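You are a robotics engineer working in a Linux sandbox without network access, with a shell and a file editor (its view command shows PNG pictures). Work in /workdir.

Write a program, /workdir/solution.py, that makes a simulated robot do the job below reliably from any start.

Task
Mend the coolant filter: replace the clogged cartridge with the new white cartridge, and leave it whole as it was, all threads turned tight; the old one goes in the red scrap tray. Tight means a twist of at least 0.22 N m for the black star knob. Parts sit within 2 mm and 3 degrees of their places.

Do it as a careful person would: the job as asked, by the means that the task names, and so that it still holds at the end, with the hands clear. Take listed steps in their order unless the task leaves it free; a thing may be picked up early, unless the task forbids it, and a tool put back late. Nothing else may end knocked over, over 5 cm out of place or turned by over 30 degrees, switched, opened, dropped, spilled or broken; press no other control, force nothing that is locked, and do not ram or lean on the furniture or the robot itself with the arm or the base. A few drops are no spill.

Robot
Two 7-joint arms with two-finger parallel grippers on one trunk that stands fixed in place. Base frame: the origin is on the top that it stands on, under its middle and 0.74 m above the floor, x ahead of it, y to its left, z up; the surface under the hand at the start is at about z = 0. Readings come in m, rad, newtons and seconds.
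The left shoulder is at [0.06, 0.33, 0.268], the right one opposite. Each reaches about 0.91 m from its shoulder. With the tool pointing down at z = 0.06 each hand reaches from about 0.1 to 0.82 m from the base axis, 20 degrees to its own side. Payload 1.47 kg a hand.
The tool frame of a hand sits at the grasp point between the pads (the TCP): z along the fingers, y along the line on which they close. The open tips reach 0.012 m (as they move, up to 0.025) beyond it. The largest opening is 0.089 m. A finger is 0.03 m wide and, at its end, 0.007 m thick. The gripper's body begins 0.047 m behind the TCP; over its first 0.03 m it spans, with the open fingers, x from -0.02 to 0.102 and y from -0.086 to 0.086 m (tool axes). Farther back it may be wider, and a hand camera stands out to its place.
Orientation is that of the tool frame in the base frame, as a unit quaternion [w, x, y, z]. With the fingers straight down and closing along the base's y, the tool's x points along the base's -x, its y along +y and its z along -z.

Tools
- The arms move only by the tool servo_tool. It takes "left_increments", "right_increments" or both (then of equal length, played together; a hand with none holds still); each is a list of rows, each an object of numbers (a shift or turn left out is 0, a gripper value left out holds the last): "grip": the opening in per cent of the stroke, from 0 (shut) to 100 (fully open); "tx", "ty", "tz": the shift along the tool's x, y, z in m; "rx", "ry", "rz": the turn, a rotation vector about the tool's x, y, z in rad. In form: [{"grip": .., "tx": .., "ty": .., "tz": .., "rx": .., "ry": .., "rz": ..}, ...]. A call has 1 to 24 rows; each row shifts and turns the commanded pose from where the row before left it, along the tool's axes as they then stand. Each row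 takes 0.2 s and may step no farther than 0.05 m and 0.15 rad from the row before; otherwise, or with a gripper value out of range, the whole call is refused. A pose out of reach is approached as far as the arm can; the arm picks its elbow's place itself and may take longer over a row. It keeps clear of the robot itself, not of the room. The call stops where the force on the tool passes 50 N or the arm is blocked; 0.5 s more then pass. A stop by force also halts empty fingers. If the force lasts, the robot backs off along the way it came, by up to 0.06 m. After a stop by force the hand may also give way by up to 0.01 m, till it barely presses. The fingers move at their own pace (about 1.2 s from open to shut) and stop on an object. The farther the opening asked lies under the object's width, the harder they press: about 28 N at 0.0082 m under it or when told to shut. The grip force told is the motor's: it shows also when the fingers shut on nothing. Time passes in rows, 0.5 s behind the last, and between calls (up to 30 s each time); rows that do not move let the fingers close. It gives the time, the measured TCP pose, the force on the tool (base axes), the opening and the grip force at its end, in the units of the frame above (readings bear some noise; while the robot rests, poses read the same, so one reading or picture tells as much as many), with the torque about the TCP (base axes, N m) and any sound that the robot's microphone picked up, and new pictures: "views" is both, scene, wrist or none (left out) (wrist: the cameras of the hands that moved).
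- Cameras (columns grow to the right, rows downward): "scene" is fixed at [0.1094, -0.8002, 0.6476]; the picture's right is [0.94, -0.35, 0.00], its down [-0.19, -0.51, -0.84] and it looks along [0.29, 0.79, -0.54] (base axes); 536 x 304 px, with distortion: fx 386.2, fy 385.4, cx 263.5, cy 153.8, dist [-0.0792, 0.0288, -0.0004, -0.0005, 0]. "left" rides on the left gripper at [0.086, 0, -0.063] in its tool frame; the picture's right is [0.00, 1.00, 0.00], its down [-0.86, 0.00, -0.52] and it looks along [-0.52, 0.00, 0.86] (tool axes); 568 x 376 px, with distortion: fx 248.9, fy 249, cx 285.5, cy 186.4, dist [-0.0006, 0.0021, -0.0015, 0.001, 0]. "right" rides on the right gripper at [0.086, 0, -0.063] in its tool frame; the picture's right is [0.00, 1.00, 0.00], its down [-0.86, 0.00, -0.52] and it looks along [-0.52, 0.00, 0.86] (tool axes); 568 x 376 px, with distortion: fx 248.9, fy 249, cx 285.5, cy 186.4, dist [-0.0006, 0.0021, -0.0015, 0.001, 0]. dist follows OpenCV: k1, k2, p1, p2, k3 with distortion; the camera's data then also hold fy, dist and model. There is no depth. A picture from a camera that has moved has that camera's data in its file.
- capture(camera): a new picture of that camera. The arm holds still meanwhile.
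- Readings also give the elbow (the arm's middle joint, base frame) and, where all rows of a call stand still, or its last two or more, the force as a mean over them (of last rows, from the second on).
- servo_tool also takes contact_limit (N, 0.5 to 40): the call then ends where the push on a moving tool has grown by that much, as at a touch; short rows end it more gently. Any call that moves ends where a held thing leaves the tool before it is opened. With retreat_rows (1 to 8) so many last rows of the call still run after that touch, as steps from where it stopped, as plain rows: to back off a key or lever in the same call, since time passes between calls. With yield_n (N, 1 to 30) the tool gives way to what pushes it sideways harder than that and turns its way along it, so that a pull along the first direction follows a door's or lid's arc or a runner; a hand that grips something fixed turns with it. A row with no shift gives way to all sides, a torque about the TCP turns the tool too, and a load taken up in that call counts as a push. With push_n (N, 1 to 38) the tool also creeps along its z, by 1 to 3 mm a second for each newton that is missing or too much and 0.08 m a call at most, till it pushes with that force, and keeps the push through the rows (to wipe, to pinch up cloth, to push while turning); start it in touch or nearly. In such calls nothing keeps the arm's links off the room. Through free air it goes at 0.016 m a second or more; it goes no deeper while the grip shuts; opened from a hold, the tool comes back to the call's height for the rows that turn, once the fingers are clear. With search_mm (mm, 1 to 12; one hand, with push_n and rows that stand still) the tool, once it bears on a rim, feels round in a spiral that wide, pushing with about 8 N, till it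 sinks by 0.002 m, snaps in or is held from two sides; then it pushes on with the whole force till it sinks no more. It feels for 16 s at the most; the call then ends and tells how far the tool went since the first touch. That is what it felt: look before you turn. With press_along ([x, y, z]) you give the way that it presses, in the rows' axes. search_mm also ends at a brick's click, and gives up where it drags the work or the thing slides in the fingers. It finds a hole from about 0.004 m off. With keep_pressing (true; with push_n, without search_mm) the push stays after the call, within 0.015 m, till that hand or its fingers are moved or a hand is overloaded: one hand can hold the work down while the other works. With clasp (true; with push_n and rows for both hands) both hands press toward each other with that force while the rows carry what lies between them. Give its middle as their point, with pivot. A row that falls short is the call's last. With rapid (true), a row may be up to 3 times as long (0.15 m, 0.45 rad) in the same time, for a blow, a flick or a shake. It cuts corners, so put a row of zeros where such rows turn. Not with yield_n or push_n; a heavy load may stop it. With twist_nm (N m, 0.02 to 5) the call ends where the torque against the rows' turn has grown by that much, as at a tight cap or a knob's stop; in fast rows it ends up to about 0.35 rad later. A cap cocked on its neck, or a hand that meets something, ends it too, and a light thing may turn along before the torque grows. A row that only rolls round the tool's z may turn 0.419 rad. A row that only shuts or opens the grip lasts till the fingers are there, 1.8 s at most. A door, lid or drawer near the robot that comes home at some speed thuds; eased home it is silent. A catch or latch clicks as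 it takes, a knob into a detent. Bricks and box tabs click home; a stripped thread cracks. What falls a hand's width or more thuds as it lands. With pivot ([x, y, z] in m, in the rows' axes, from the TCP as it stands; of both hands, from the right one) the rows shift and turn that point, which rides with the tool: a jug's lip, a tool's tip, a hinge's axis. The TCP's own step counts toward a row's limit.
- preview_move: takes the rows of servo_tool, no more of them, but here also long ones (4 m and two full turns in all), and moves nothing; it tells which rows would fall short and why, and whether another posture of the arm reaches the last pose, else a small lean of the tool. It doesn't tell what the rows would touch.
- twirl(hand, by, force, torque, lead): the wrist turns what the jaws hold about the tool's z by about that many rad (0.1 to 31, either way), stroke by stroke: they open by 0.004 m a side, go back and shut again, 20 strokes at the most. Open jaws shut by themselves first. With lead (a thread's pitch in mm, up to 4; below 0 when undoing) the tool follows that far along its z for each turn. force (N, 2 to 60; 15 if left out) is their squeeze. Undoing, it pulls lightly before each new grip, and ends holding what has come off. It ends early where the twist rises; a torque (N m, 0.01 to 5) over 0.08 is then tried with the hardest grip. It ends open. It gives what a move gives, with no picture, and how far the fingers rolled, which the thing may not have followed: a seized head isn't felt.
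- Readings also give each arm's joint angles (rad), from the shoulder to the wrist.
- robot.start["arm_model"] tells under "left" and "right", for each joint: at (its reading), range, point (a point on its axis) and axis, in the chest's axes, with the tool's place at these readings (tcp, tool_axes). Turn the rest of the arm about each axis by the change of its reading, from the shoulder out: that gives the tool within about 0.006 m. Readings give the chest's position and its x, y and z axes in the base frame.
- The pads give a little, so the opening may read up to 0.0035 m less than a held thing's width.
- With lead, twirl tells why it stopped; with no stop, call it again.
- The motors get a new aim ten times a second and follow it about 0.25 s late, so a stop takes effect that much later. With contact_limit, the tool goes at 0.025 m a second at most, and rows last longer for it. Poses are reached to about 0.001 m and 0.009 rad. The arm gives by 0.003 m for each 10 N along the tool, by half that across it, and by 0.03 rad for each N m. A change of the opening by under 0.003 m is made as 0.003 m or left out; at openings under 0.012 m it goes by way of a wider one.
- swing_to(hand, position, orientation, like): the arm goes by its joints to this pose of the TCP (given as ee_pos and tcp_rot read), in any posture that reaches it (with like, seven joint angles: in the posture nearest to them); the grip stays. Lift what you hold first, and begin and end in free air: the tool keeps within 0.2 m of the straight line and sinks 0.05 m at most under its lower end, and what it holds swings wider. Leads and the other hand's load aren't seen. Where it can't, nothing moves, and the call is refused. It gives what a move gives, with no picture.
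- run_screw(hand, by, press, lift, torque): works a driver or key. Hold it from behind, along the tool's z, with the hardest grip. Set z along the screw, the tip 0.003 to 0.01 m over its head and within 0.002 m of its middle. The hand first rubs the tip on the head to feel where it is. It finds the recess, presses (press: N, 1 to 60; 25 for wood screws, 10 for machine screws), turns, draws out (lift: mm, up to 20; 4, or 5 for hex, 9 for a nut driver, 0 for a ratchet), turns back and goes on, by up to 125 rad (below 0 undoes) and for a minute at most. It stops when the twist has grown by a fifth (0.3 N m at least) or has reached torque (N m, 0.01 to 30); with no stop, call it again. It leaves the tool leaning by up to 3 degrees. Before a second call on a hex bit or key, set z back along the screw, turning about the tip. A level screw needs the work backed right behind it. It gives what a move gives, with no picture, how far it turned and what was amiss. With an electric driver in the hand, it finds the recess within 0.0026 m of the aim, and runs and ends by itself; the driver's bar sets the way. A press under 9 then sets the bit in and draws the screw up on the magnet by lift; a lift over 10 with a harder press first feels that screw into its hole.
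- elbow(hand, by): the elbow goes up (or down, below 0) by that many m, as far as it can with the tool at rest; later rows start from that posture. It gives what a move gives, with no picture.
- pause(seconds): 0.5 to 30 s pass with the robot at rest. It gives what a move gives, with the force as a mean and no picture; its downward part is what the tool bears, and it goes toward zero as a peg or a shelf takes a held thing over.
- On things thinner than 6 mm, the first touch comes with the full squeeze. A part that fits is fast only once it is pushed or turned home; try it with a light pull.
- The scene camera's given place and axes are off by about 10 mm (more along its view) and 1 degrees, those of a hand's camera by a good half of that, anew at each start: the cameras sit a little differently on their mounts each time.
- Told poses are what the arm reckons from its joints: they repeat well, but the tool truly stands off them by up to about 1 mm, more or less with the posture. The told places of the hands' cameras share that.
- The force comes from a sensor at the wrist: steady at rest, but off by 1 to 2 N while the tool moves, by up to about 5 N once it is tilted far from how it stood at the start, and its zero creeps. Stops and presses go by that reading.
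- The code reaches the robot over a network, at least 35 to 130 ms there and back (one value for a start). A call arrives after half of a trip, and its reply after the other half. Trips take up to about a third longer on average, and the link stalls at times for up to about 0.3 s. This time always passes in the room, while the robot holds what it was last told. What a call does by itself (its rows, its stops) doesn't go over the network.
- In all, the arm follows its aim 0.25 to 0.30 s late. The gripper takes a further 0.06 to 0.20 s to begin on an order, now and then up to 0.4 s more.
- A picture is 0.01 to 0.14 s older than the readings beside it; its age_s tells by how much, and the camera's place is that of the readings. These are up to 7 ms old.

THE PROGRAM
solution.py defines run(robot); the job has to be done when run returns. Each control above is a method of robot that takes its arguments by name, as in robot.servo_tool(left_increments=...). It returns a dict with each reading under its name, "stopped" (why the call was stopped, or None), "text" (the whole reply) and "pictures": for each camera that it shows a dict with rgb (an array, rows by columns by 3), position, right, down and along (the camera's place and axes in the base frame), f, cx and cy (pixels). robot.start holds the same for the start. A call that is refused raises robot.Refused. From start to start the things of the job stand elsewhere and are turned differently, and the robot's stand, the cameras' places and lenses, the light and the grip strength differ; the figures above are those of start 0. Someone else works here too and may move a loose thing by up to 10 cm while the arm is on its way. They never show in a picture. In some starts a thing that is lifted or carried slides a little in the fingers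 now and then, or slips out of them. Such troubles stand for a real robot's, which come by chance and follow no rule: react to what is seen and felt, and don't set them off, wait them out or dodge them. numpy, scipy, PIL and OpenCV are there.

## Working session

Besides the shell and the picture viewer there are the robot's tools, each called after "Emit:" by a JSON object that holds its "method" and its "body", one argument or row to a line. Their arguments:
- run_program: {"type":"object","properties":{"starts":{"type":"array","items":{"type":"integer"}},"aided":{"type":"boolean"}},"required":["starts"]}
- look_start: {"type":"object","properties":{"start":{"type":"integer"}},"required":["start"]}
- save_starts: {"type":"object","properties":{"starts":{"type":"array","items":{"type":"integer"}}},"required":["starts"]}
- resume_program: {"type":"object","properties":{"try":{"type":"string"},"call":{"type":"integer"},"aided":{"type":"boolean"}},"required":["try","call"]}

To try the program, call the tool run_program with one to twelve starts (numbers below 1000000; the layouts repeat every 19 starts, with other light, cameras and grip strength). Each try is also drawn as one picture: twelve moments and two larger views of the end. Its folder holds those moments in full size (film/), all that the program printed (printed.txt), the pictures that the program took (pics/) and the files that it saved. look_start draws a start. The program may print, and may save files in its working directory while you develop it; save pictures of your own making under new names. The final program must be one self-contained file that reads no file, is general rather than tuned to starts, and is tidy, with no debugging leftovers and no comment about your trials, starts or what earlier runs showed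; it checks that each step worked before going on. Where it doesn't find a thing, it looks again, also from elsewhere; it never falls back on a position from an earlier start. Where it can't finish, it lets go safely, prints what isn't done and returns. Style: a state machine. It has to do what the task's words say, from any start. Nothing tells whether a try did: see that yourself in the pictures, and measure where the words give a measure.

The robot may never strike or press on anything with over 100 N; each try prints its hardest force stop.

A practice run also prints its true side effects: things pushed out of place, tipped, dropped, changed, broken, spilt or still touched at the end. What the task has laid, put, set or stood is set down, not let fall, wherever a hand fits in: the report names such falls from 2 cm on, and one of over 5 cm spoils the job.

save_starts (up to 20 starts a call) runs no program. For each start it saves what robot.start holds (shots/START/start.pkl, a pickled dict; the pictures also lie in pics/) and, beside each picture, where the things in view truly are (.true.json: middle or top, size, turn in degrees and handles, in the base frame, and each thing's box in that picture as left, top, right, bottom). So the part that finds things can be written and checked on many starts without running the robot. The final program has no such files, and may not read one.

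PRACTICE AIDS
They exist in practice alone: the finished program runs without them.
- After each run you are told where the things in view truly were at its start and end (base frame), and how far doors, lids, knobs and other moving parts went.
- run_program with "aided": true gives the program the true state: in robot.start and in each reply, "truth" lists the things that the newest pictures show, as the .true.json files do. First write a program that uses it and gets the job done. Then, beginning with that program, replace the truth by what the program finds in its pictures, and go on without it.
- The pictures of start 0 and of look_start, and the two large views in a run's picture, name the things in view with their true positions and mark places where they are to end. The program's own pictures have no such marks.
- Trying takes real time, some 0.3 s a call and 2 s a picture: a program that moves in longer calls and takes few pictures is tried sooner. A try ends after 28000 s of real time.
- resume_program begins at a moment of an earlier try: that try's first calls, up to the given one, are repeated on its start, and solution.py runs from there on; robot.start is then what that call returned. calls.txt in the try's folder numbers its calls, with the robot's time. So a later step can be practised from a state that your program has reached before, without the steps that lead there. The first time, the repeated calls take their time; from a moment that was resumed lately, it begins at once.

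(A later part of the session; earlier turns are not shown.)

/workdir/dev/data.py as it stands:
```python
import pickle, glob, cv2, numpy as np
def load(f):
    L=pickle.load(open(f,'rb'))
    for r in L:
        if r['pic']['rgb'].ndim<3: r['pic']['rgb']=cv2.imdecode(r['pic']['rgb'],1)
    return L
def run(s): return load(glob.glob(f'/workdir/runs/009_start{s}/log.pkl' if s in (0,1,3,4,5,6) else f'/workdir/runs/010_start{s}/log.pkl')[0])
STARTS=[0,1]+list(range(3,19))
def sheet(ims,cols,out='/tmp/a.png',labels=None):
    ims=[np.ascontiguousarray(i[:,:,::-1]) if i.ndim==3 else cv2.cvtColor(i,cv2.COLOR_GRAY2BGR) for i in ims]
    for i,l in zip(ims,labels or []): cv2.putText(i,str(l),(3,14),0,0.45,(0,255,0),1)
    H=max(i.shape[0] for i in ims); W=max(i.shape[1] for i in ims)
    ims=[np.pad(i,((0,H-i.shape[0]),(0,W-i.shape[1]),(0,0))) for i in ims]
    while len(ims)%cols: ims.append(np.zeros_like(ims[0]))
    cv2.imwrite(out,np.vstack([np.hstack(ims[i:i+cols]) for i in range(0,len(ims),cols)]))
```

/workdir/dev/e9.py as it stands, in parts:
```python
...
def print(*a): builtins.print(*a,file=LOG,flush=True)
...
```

```bash
cd /workdir/dev; python3 -c "
from data import *
L=run(0)
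print([r['tag'] for r in L])
S=[r for r in L if r['tag'] in('survey','calib')]
sheet([r['pic']['rgb'] for r in S],3)
print(L[0]['truth'])
print(L[0]['state'])
print({k:v for k,v in L[0]['pic'].items() if k!='rgb'})
"
```

```text
['survey', 'survey', 'survey', 'survey', 'calib', 'calib', 'calib', 'calib', 'calib', 'hover black star knob', 'around black star knob', 'gripped black star knob', 'off black star knob', 'lifted black star knob', 'low black star knob', 'parked black star knob', 'hover blue filter housing', 'around blue filter housing', 'gripped blue filter housing', 'lifted blue filter housing', 'low blue filter housing', 'parked blue filter housing', 'hover yellow retainer', 'around yellow retainer', 'gripped yellow retainer', 'lifted yellow retainer', 'low yellow retainer', 'parked yellow retainer', 'hover clogged cartridge', 'around clogged cartridge', 'gripped clogged cartridge', 'lifted clogged cartridge', 'tray clogged cartridge', 'low clogged cartridge', 'parked clogged cartridge', 'hover white cartridge', 'around white cartridge', 'gripped white cartridge', 'lifted white cartridge', 'low white cartridge', 'parked white cartridge', 'hover white cartridge', 'around white cartridge', 'gripped white cartridge', 'above white cartridge', 'down white cartridge', 'fitted white cartridge', 'hover yellow retainer', 'around yellow retainer', 'gripped yellow retainer', 'above yellow retainer', 'down yellow retainer', 'fitted yellow retainer', 'hover blue filter housing', 'around blue filter housing', 'gripped blue filter housing', 'above blue filter housing', 'down blue filter housing', 'fitted blue filter housing', 'hover black star knob', 'around black star knob', 'gripped black star knob', 'above black star knob', 'down black star knob', 'end']
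[{'name': 'white cartridge', 'centre': [0.13, -0.182, 0.032], 'size': [0.042, 0.041, 0.064], 'yaw': -103.0, 'tilt': 0, 'foot_top_z': [0.0, 0.064]}, {'name': 'blue filter housing', 'centre': [0.21, -0.05, 0.087], 'size': [0.056, 0.056, 0.089], 'yaw': -90.0, 'tilt': 0, 'foot_top_z': [0.042, 0.131]}, {'name': 'black star knob', 'centre': [0.21, -0.05, 0.143], 'size': [0.035, 0.033, 0.023], 'yaw': -90.0, 'tilt': 0, 'foot_top_z': [0.131, 0.154]}, {'name': 'scrap', 'top': [0.309, 0.129, 0.004], 'size': [0.164, 0.124], 'yaw': -104.0}, {'name': 'leaflet', 'centre': [0.578, -0.14, 0.133], 'size': [0.42, 0.193, 0.265], 'yaw': -86.0, 'tilt': 0, 'foot_top_z': [0.0, 0.265]}, {'name': 'red scrap tray', 'centre': [0.309, 0.129, 0.018], 'size': [0.17, 0.13, 0.035], 'yaw': -104.0, 'tilt': 0, 'foot_top_z': [0.0, 0.035]}]
{'stopped': None, 't': 5.7, 'left_ee_pos': [0.2995, 0.5498, 0.3993], 'left_tcp_rot': [-0.001, -0.605, 0.796, 0.001], 'left_force': [0.3, -0.3, -0.1], 'left_wrist_torque': [0.04, 0.05, 0.01], 'left_width': 0.0888, 'left_gripper_force': 0.1, 'left_joint angles': [0.15, -0.627, -0.572, 1.986, -0.326, 1.695, -2.213], 'left_elbow': [-0.0699, 0.379, 0.5309], 'right_ee_pos': [0.2701, -0.0995, 0.3807], 'right_tcp_rot': [-0.171, -0.004, 0.985, 0.0], 'right_force': [-0.5, 0.2, 0.1], 'right_wrist_torque': [-0.03, -0.07, 0.02], 'right_width': 0.0888, 'right_gripper_force': 0.1, 'right_joint angles': [0.906, -0.333, -0.199, 1.92, 0.166, 1.808, -2.405], 'right_elbow': [0.0388, -0.374, 0.5621], "right joints allow a turn about the tool's z of": [5.76, -0.698], 'chest position': [0.0001, -0.0001, 0.2679], 'chest axes': [[1.0, 0.0, 0.0], [0.0, 1.0, 0.0], [0.0, 0.0, 1.0]]}
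{'position': array([ 0.2115, -0.0982,  0.4684]), 'right': array([-0.0078,  1.    ,  0.002 ]), 'down': array([0.9806, 0.0073, 0.1958]), 'along': array([ 0.1958,  0.0035, -0.9807]), 'f': 248.9, 'cx': 285.5, 'cy': 186.4, 'fy': 249.0, 'dist': array([-0.0006,  0.0021, -0.0015,  0.001 ,  0.    ]), 'model': 'radial', 'age_s': 0.036}
```

View /tmp/a.png

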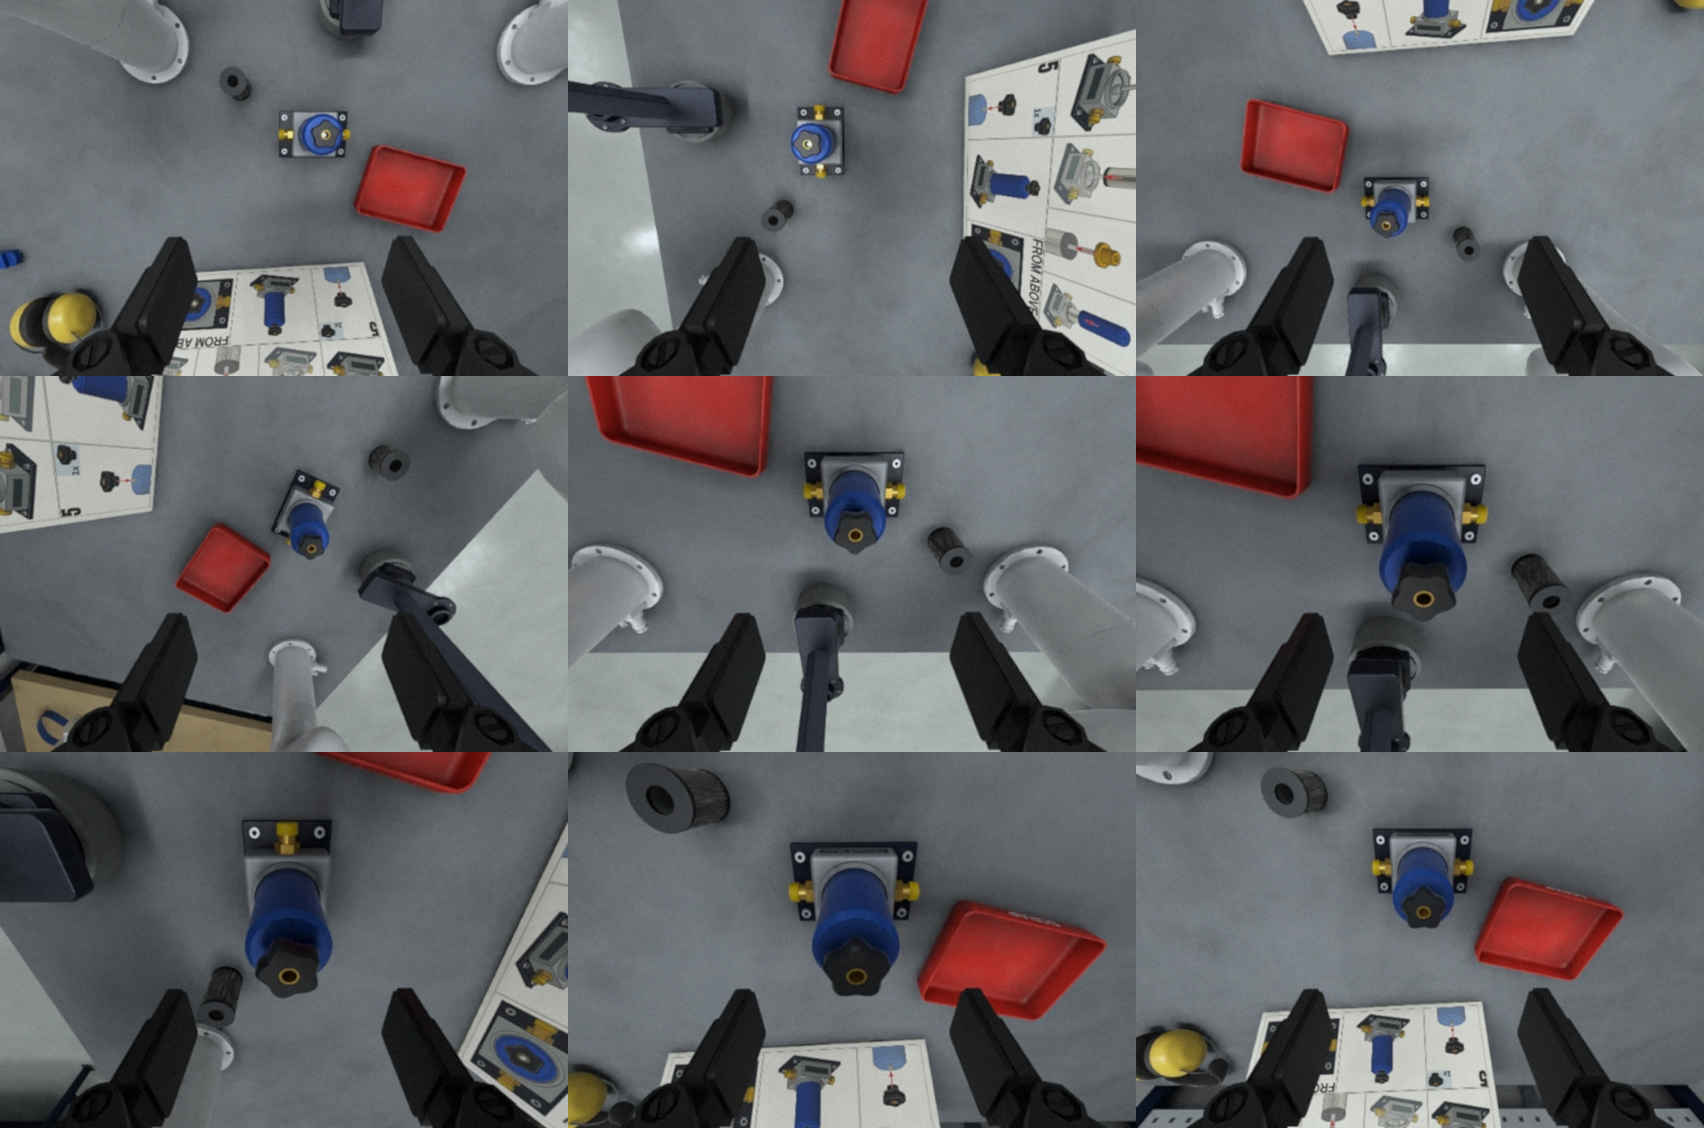

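View /workdir/start0/pics/000_scene.png

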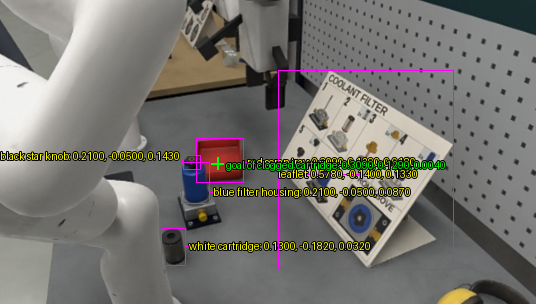

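```bash
cd /workdir/dev; python3 -c "
from data import *
L=run(7)
S=L[9:]
print(len(S))
sheet([r['pic']['rgb'][20:376,134:434] for r in S[:24]],6,labels=[r['tag'] for r in S[:24]])
sheet([r['pic']['rgb'][20:376,134:434] for r in S[24:]],6,'/tmp/b.png',labels=[r['tag'] for r in S[24:]])
"
```

```text
50
```

View /tmp/a.png

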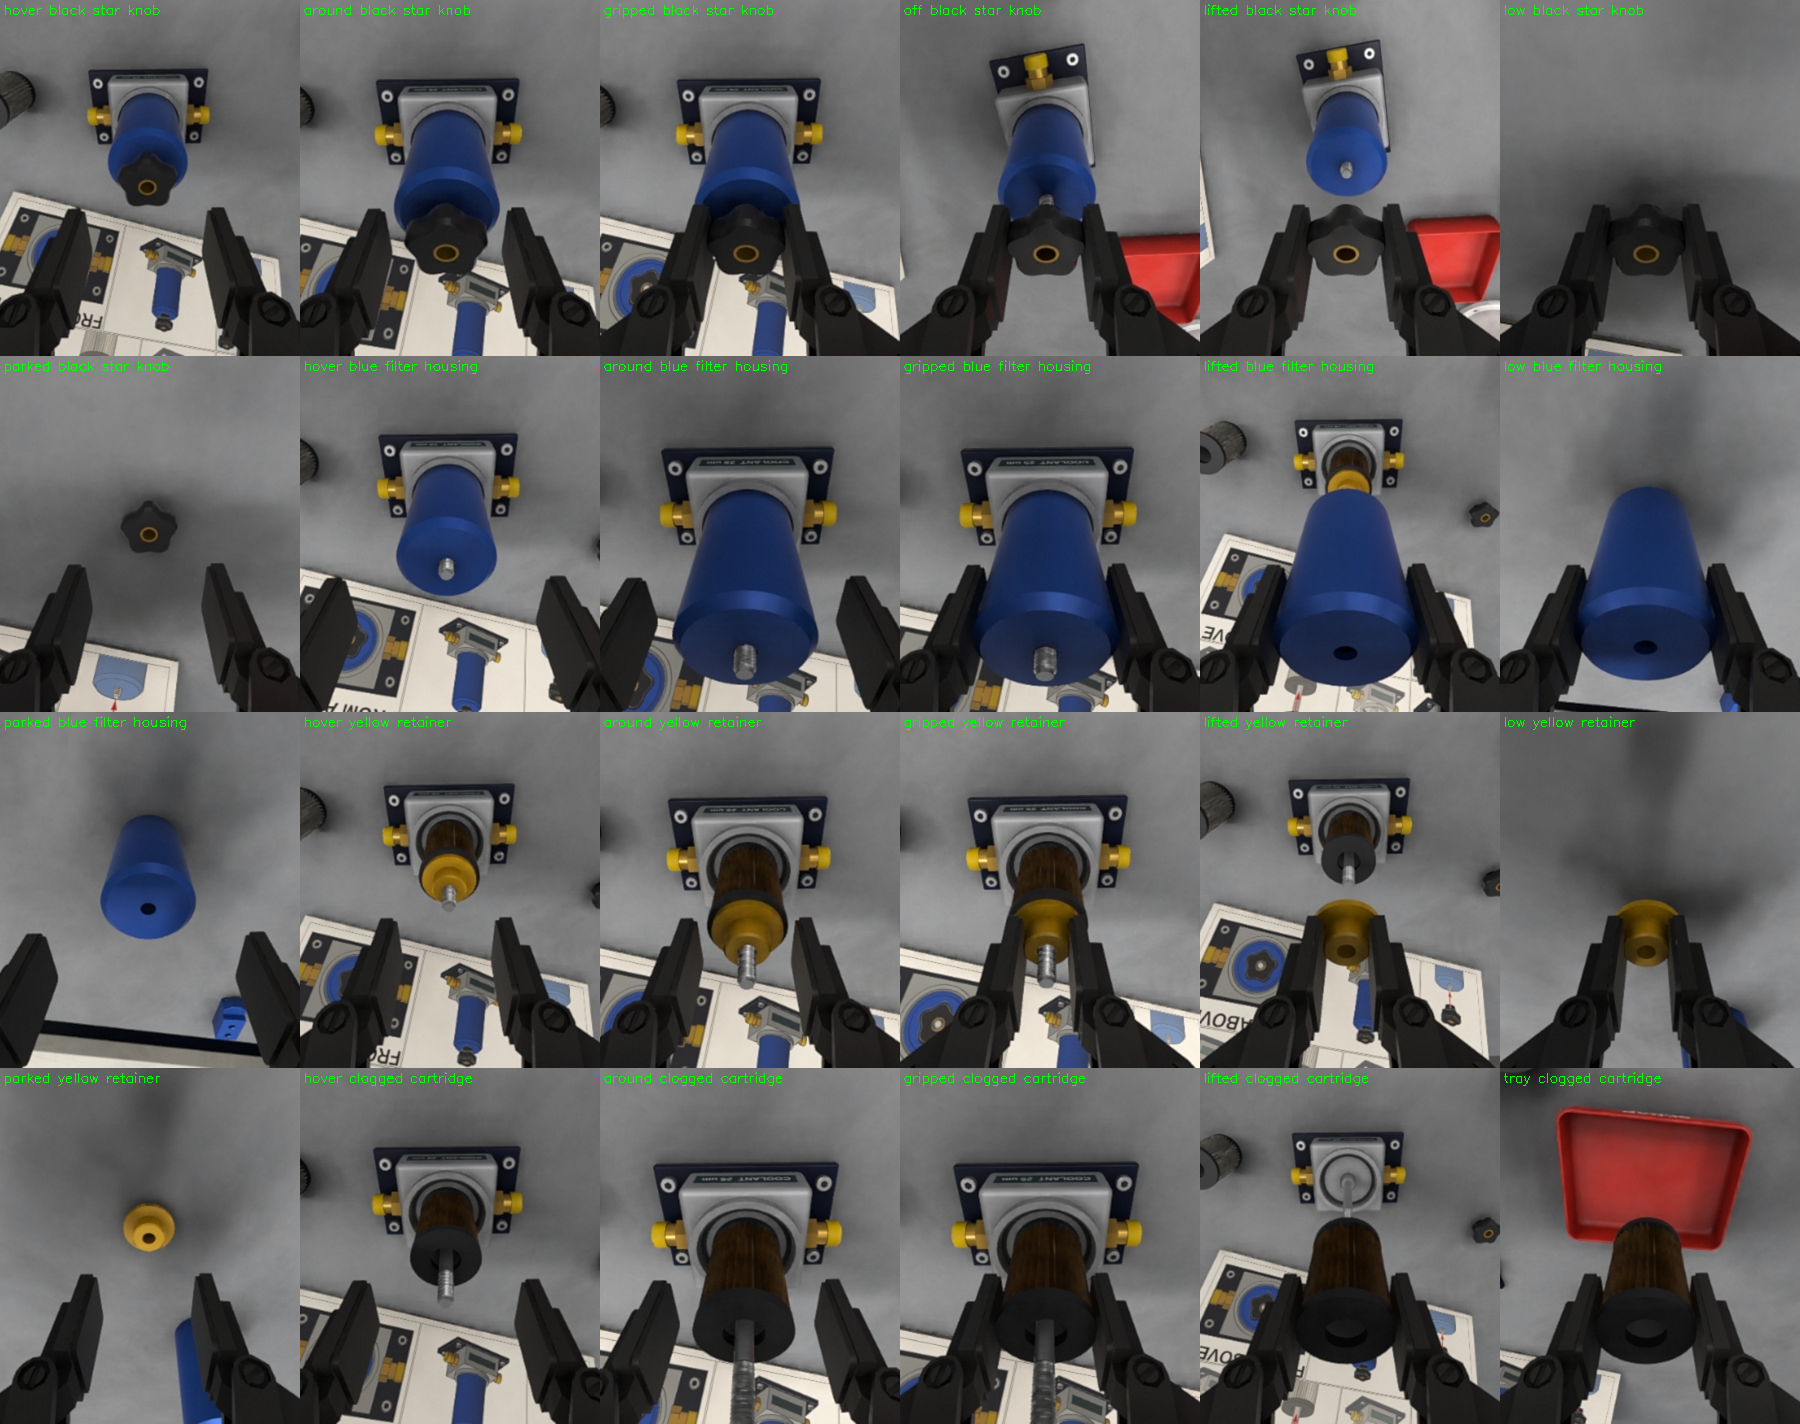

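View /tmp/b.png

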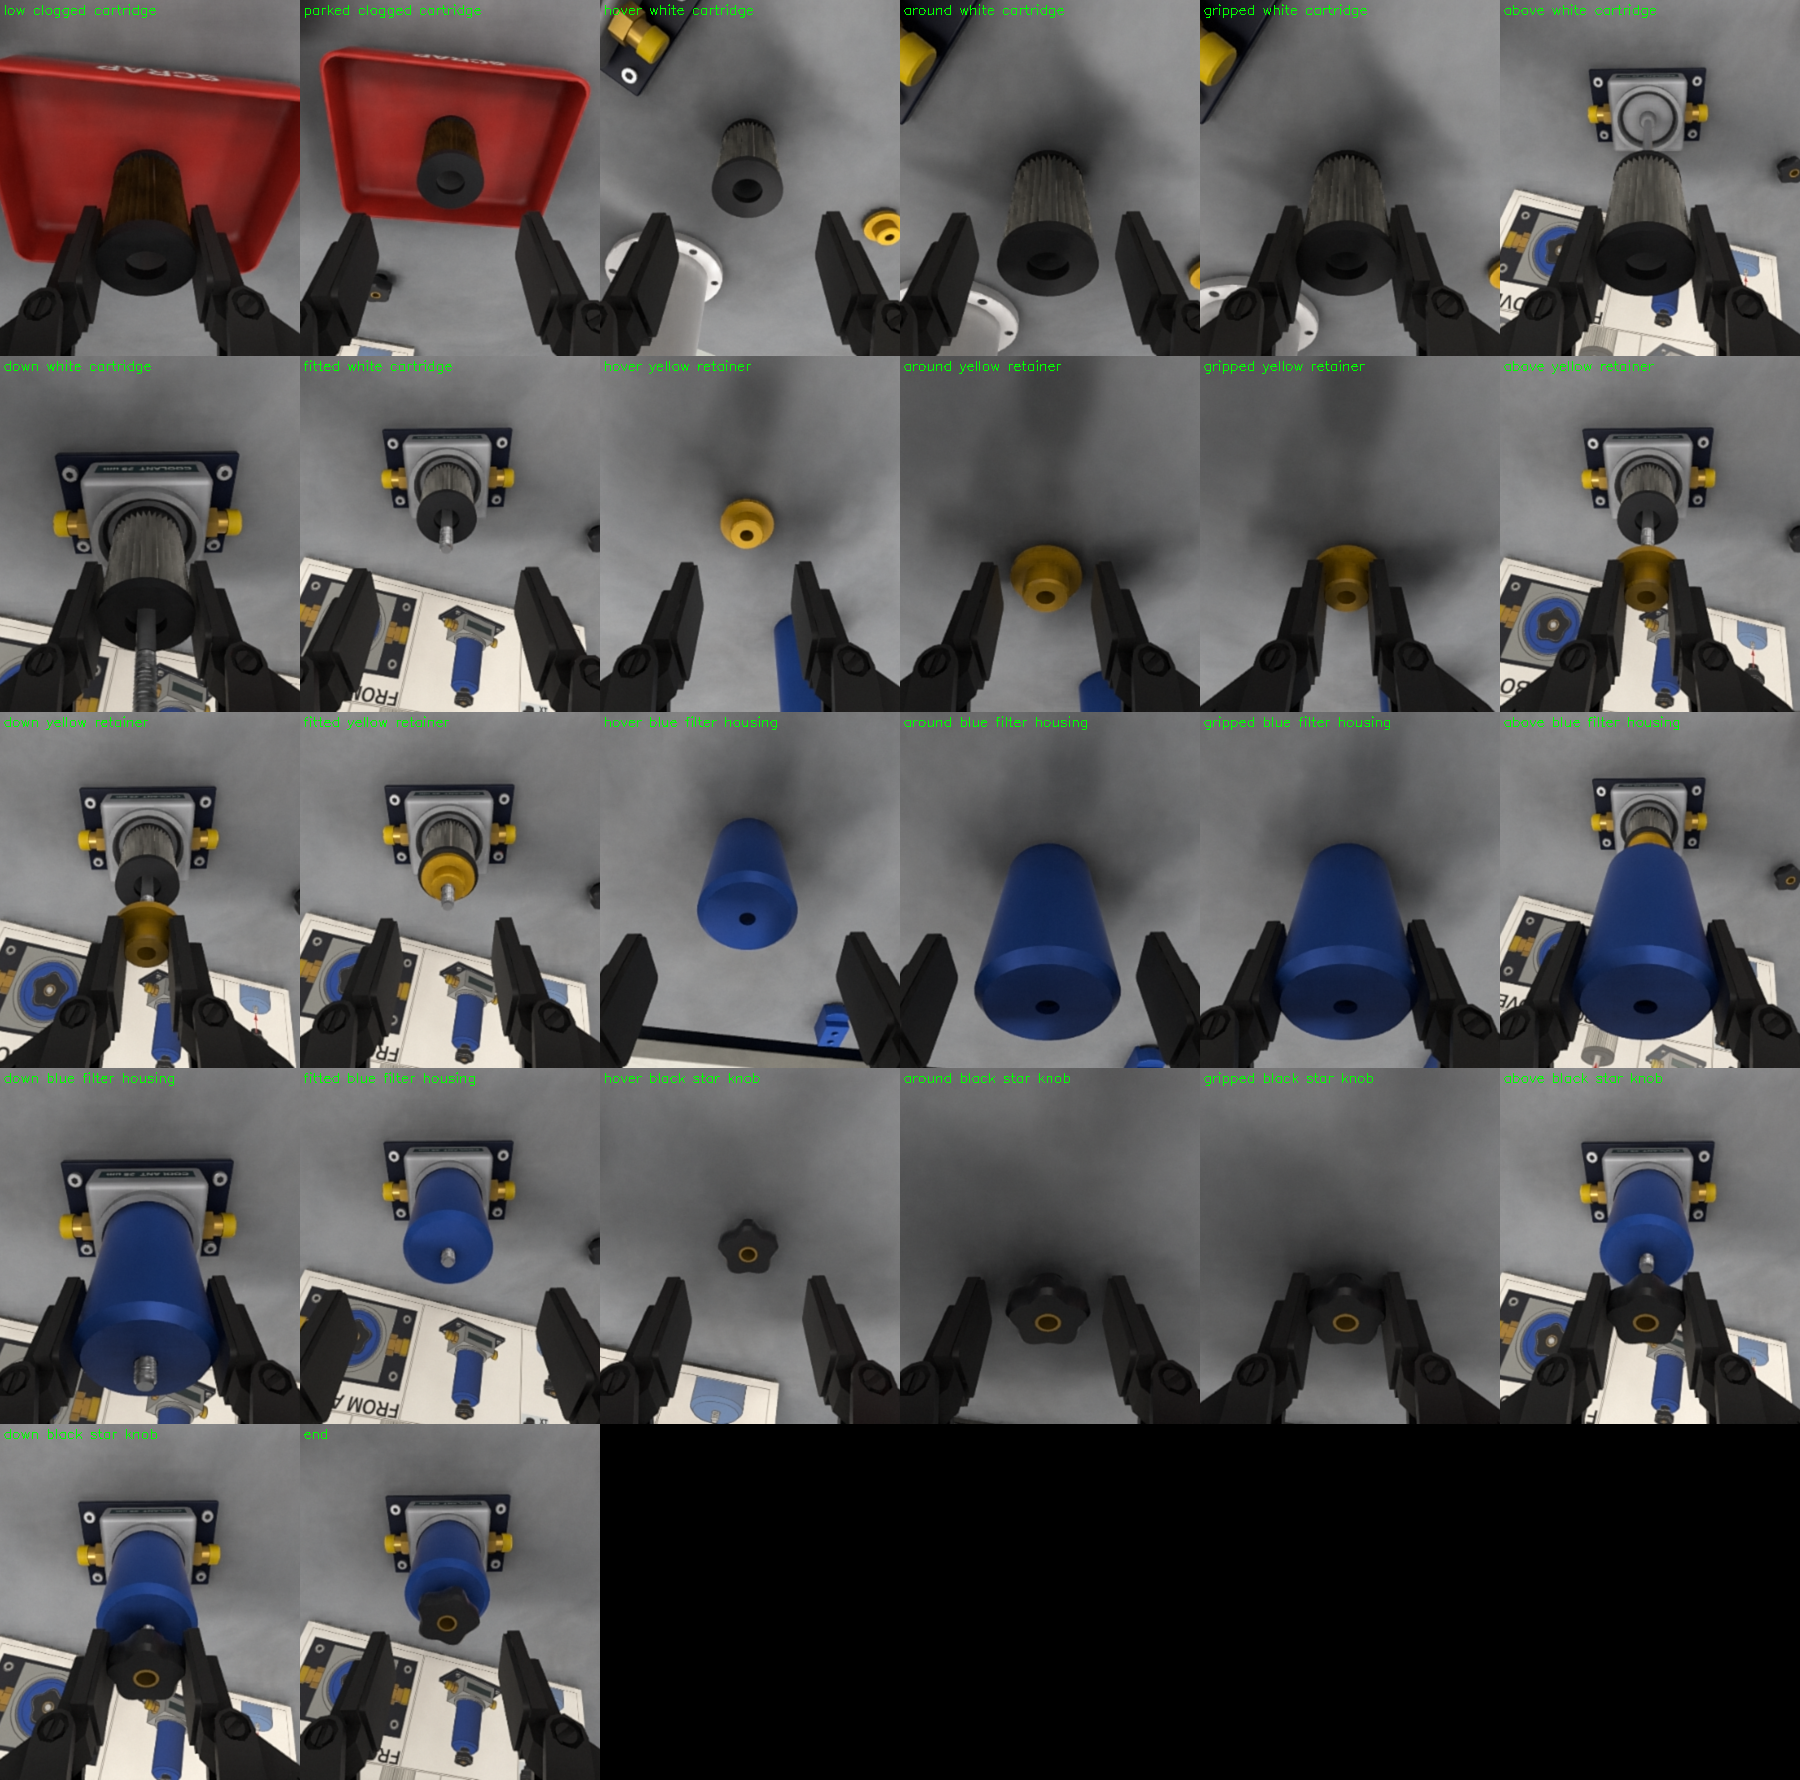

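```bash
cd /workdir/dev; cat > c1.py <<'EOF'
from data import *
from scipy.spatial.transform import Rotation as Ro
from scipy.optimize import least_squares
np.set_printoptions(precision=4,suppress=True,linewidth=160)
def q2R(q): return Ro.from_quat([q[1],q[2],q[3],q[0]]).as_matrix()
for s in (0,1,7,12):
    L=run(s); Ms=[];A=[];b=[]
    for r in L:
        Rt=q2R(r['state']['right_tcp_rot']); p=r['pic']; Rc=np.c_[p['right'],p['down'],p['along']]
        Ms.append(Rt.T@Rc); A.append(np.c_[Rt,np.eye(3)]); b.append(p['position']-r['state']['right_ee_pos'])
    Ms=np.array(Ms); print(s,Ms.mean(0).ravel(),Ms.std(0).max())
    A=np.vstack(A);b=np.concatenate(b); x=np.linalg.lstsq(A,b,rcond=None)[0]; print(x,(A@x-b).std(),np.abs(A@x-b).max(),p['f'],p['fy'],p['cx'],p['cy'],p['dist'])
import pickle
st=pickle.load(open('/workdir/shots/3/start.pkl','rb'))
print(st.keys()); print(st['arm_model']['right']); print(st['text'][:1500])
EOF
python3 c1.py
```

```text
0 [ 0.0009 -0.8563 -0.5164  1.      0.0006  0.0008 -0.0003 -0.5164  0.8563] 0.0011629221697635403
[ 0.0861 -0.     -0.0631  0.0009  0.0016 -0.0005] 0.00021693926543934068 0.0008731258600615517 248.9 249.0 285.5 186.4 [-0.0006  0.0021 -0.0015  0.001   0.    ]
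1 [ 0.0001 -0.8562 -0.5167  1.     -0.      0.0002 -0.0001 -0.5167  0.8562] 0.00117894085447892
[ 0.0861  0.0001 -0.0626 -0.0016 -0.0018 -0.0001] 0.0002299357121278745 0.0007547726890753462 248.9 249.0 285.5 186.4 [-0.0006  0.0021 -0.0015  0.001   0.    ]
7 [ 0.0002 -0.8564 -0.5164  1.      0.0002 -0.      0.0001 -0.5164  0.8564] 0.001064356565090335
[ 0.0862  0.0001 -0.0634 -0.0023  0.     -0.0009] 0.00021554156396901784 0.0007734862004119686 248.9 249.0 285.5 186.4 [-0.0006  0.0021 -0.0015  0.001   0.    ]
12 [ 0.001  -0.856  -0.5171  1.      0.001   0.0003  0.0003 -0.517   0.856 ] 0.0009553927314010271
[ 0.0862 -0.0001 -0.0631 -0.0002  0.0017 -0.0004] 0.0002608670748311552 0.0008738720426820249 248.9 249.0 285.5 186.4 [-0.0006  0.0021 -0.0015  0.001   0.    ]
dict_keys(['stopped', 'text', 't', 'left_ee_pos', 'left_tcp_rot', 'left_force', 'left_wrist_torque', 'left_width', 'left_gripper_force', 'left_joint angles', 'left_elbow', 'right_ee_pos', 'right_tcp_rot', 'right_force', 'right_wrist_torque', 'right_width', 'right_gripper_force', 'right_joint angles', 'right_elbow', 'chest position', 'chest axes', 'pictures', 'arm_model'])
{'at': [1.17862, -0.63984, -0.45029, 1.96559, -0.26756, 1.76156, -2.38552], 'range': [[-3.05433, 3.05433], [-2.02458, 2.05949], [-3.05433, 3.05433], [-0.05236, 3.15905], [-3.05433, 3.05433], [-1.65806, 3.10669], [-3.05433, 3.05433]], 'point': [[0.06, -0.33, 0.0], [0.06, -0.33, 0.0], [-0.0069, -0.4917, 0.2351], [0.0287, -0.4654, 0.2633], [0.2771, -0.2588, 0.401], [0.2771, -0.2588, 0.401], [0.3322, -0.2067, 0.3038]], 'axis': [[0.0, 0.0, 1.0], [-0.9241, 0.3822, 0.0], [-0.2282, -0.5517, 0.8022], [-0.6985, 0.6668, 0.2599], [0.7139, 0.6747, 0.1876], [-0.6869, 0.7267, 0.0002], [-0.0017, -0.0013, -1.0]], 'slides': [False, False, False, False, False, False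, False], 'tcp': [0.3319, -0.2069, 0.154], 'tool_axes': [[-1.0, -0.0012, 0.0017], [-0.0012, 1.0, -0.0013], [-0.0017, -0.0013, -1.0]]}
t: 0.0
left_ee_pos: [0.3888, 0.0475, 0.3099]
left_tcp_rot: [0.001, -0.001, 1.0, -0.001]
left_force: [0.0, 0.0, 0.0]
left_wrist_torque: [0.0, 0.0, 0.0]
left_width: 0.0887
left_gripper_force: 0.0
left_joint angles: [0.651, -0.157, 0.054, 1.977, 0.009, 1.319, -2.438]
left_elbow: [0.063, 0.324, 0.566]
right_ee_pos: [0.3318, -0.2069, 0.4219]
right_tcp_rot: [-0.001, -0.001, 1.0, -0.001]
right_force: [0.0, 0.0, 0.0]
right_wrist_torque: [0.0, 0.0, 0.0]
right_width: 0.0887
right_gripper_force: 0.0
right_joint angles: [1.178, -0.641, -0.45, 1.965, -0.267, 1.761, -2.386]
right_elbow: [0.0289, -0.465, 0.5309]
chest position: [0.0001, -0.0, 0.2679]
chest axes: [[1.0, 0.0, 0.0], [0.0, 1.0, 0.0], [0.0, 0.0, 1.0]]
```

```bash
cd /workdir/dev; python3 -c "
from data import *
def g(L,t,i=0): return [r for r in L if r['tag']==t][i]['pic']['rgb']
def z(im,x,y,h,k): 
    c=im[y-h:y+h,x-h:x+h].astype(np.float32); c=(c/255)**0.6*255
    return cv2.resize(c,None,fx=k,fy=k,interpolation=cv2.INTER_CUBIC).clip(0,255).astype(np.uint8)
L=run(7); M=run(10)
ims=[z(g(L,'around black star knob',1),282,260,55,5),z(g(L,'around yellow retainer',1),282,240,55,5),z(g(L,'around white cartridge'),282,245,92,3),z(g(L,'around blue filter housing',1),282,265,110,2.5),z(g(L,'gripped yellow retainer',1),282,240,55,5),z(g(L,'lifted clogged cartridge'),282,245,92,3)]
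sheet(ims,3)
sheet([g(M,'lost'),g(M,'lost2')],2,'/tmp/b.png')
print([ (t['name'],t['centre'],t['tilt'],t['yaw'],t['size']) for t in M[-1]['truth'] if 'knob' in t['name']])
"
```

```text
[('black star knob', [0.365, -0.336, 0.017], 90, -68.0, [0.035, 0.033, 0.023])]
```

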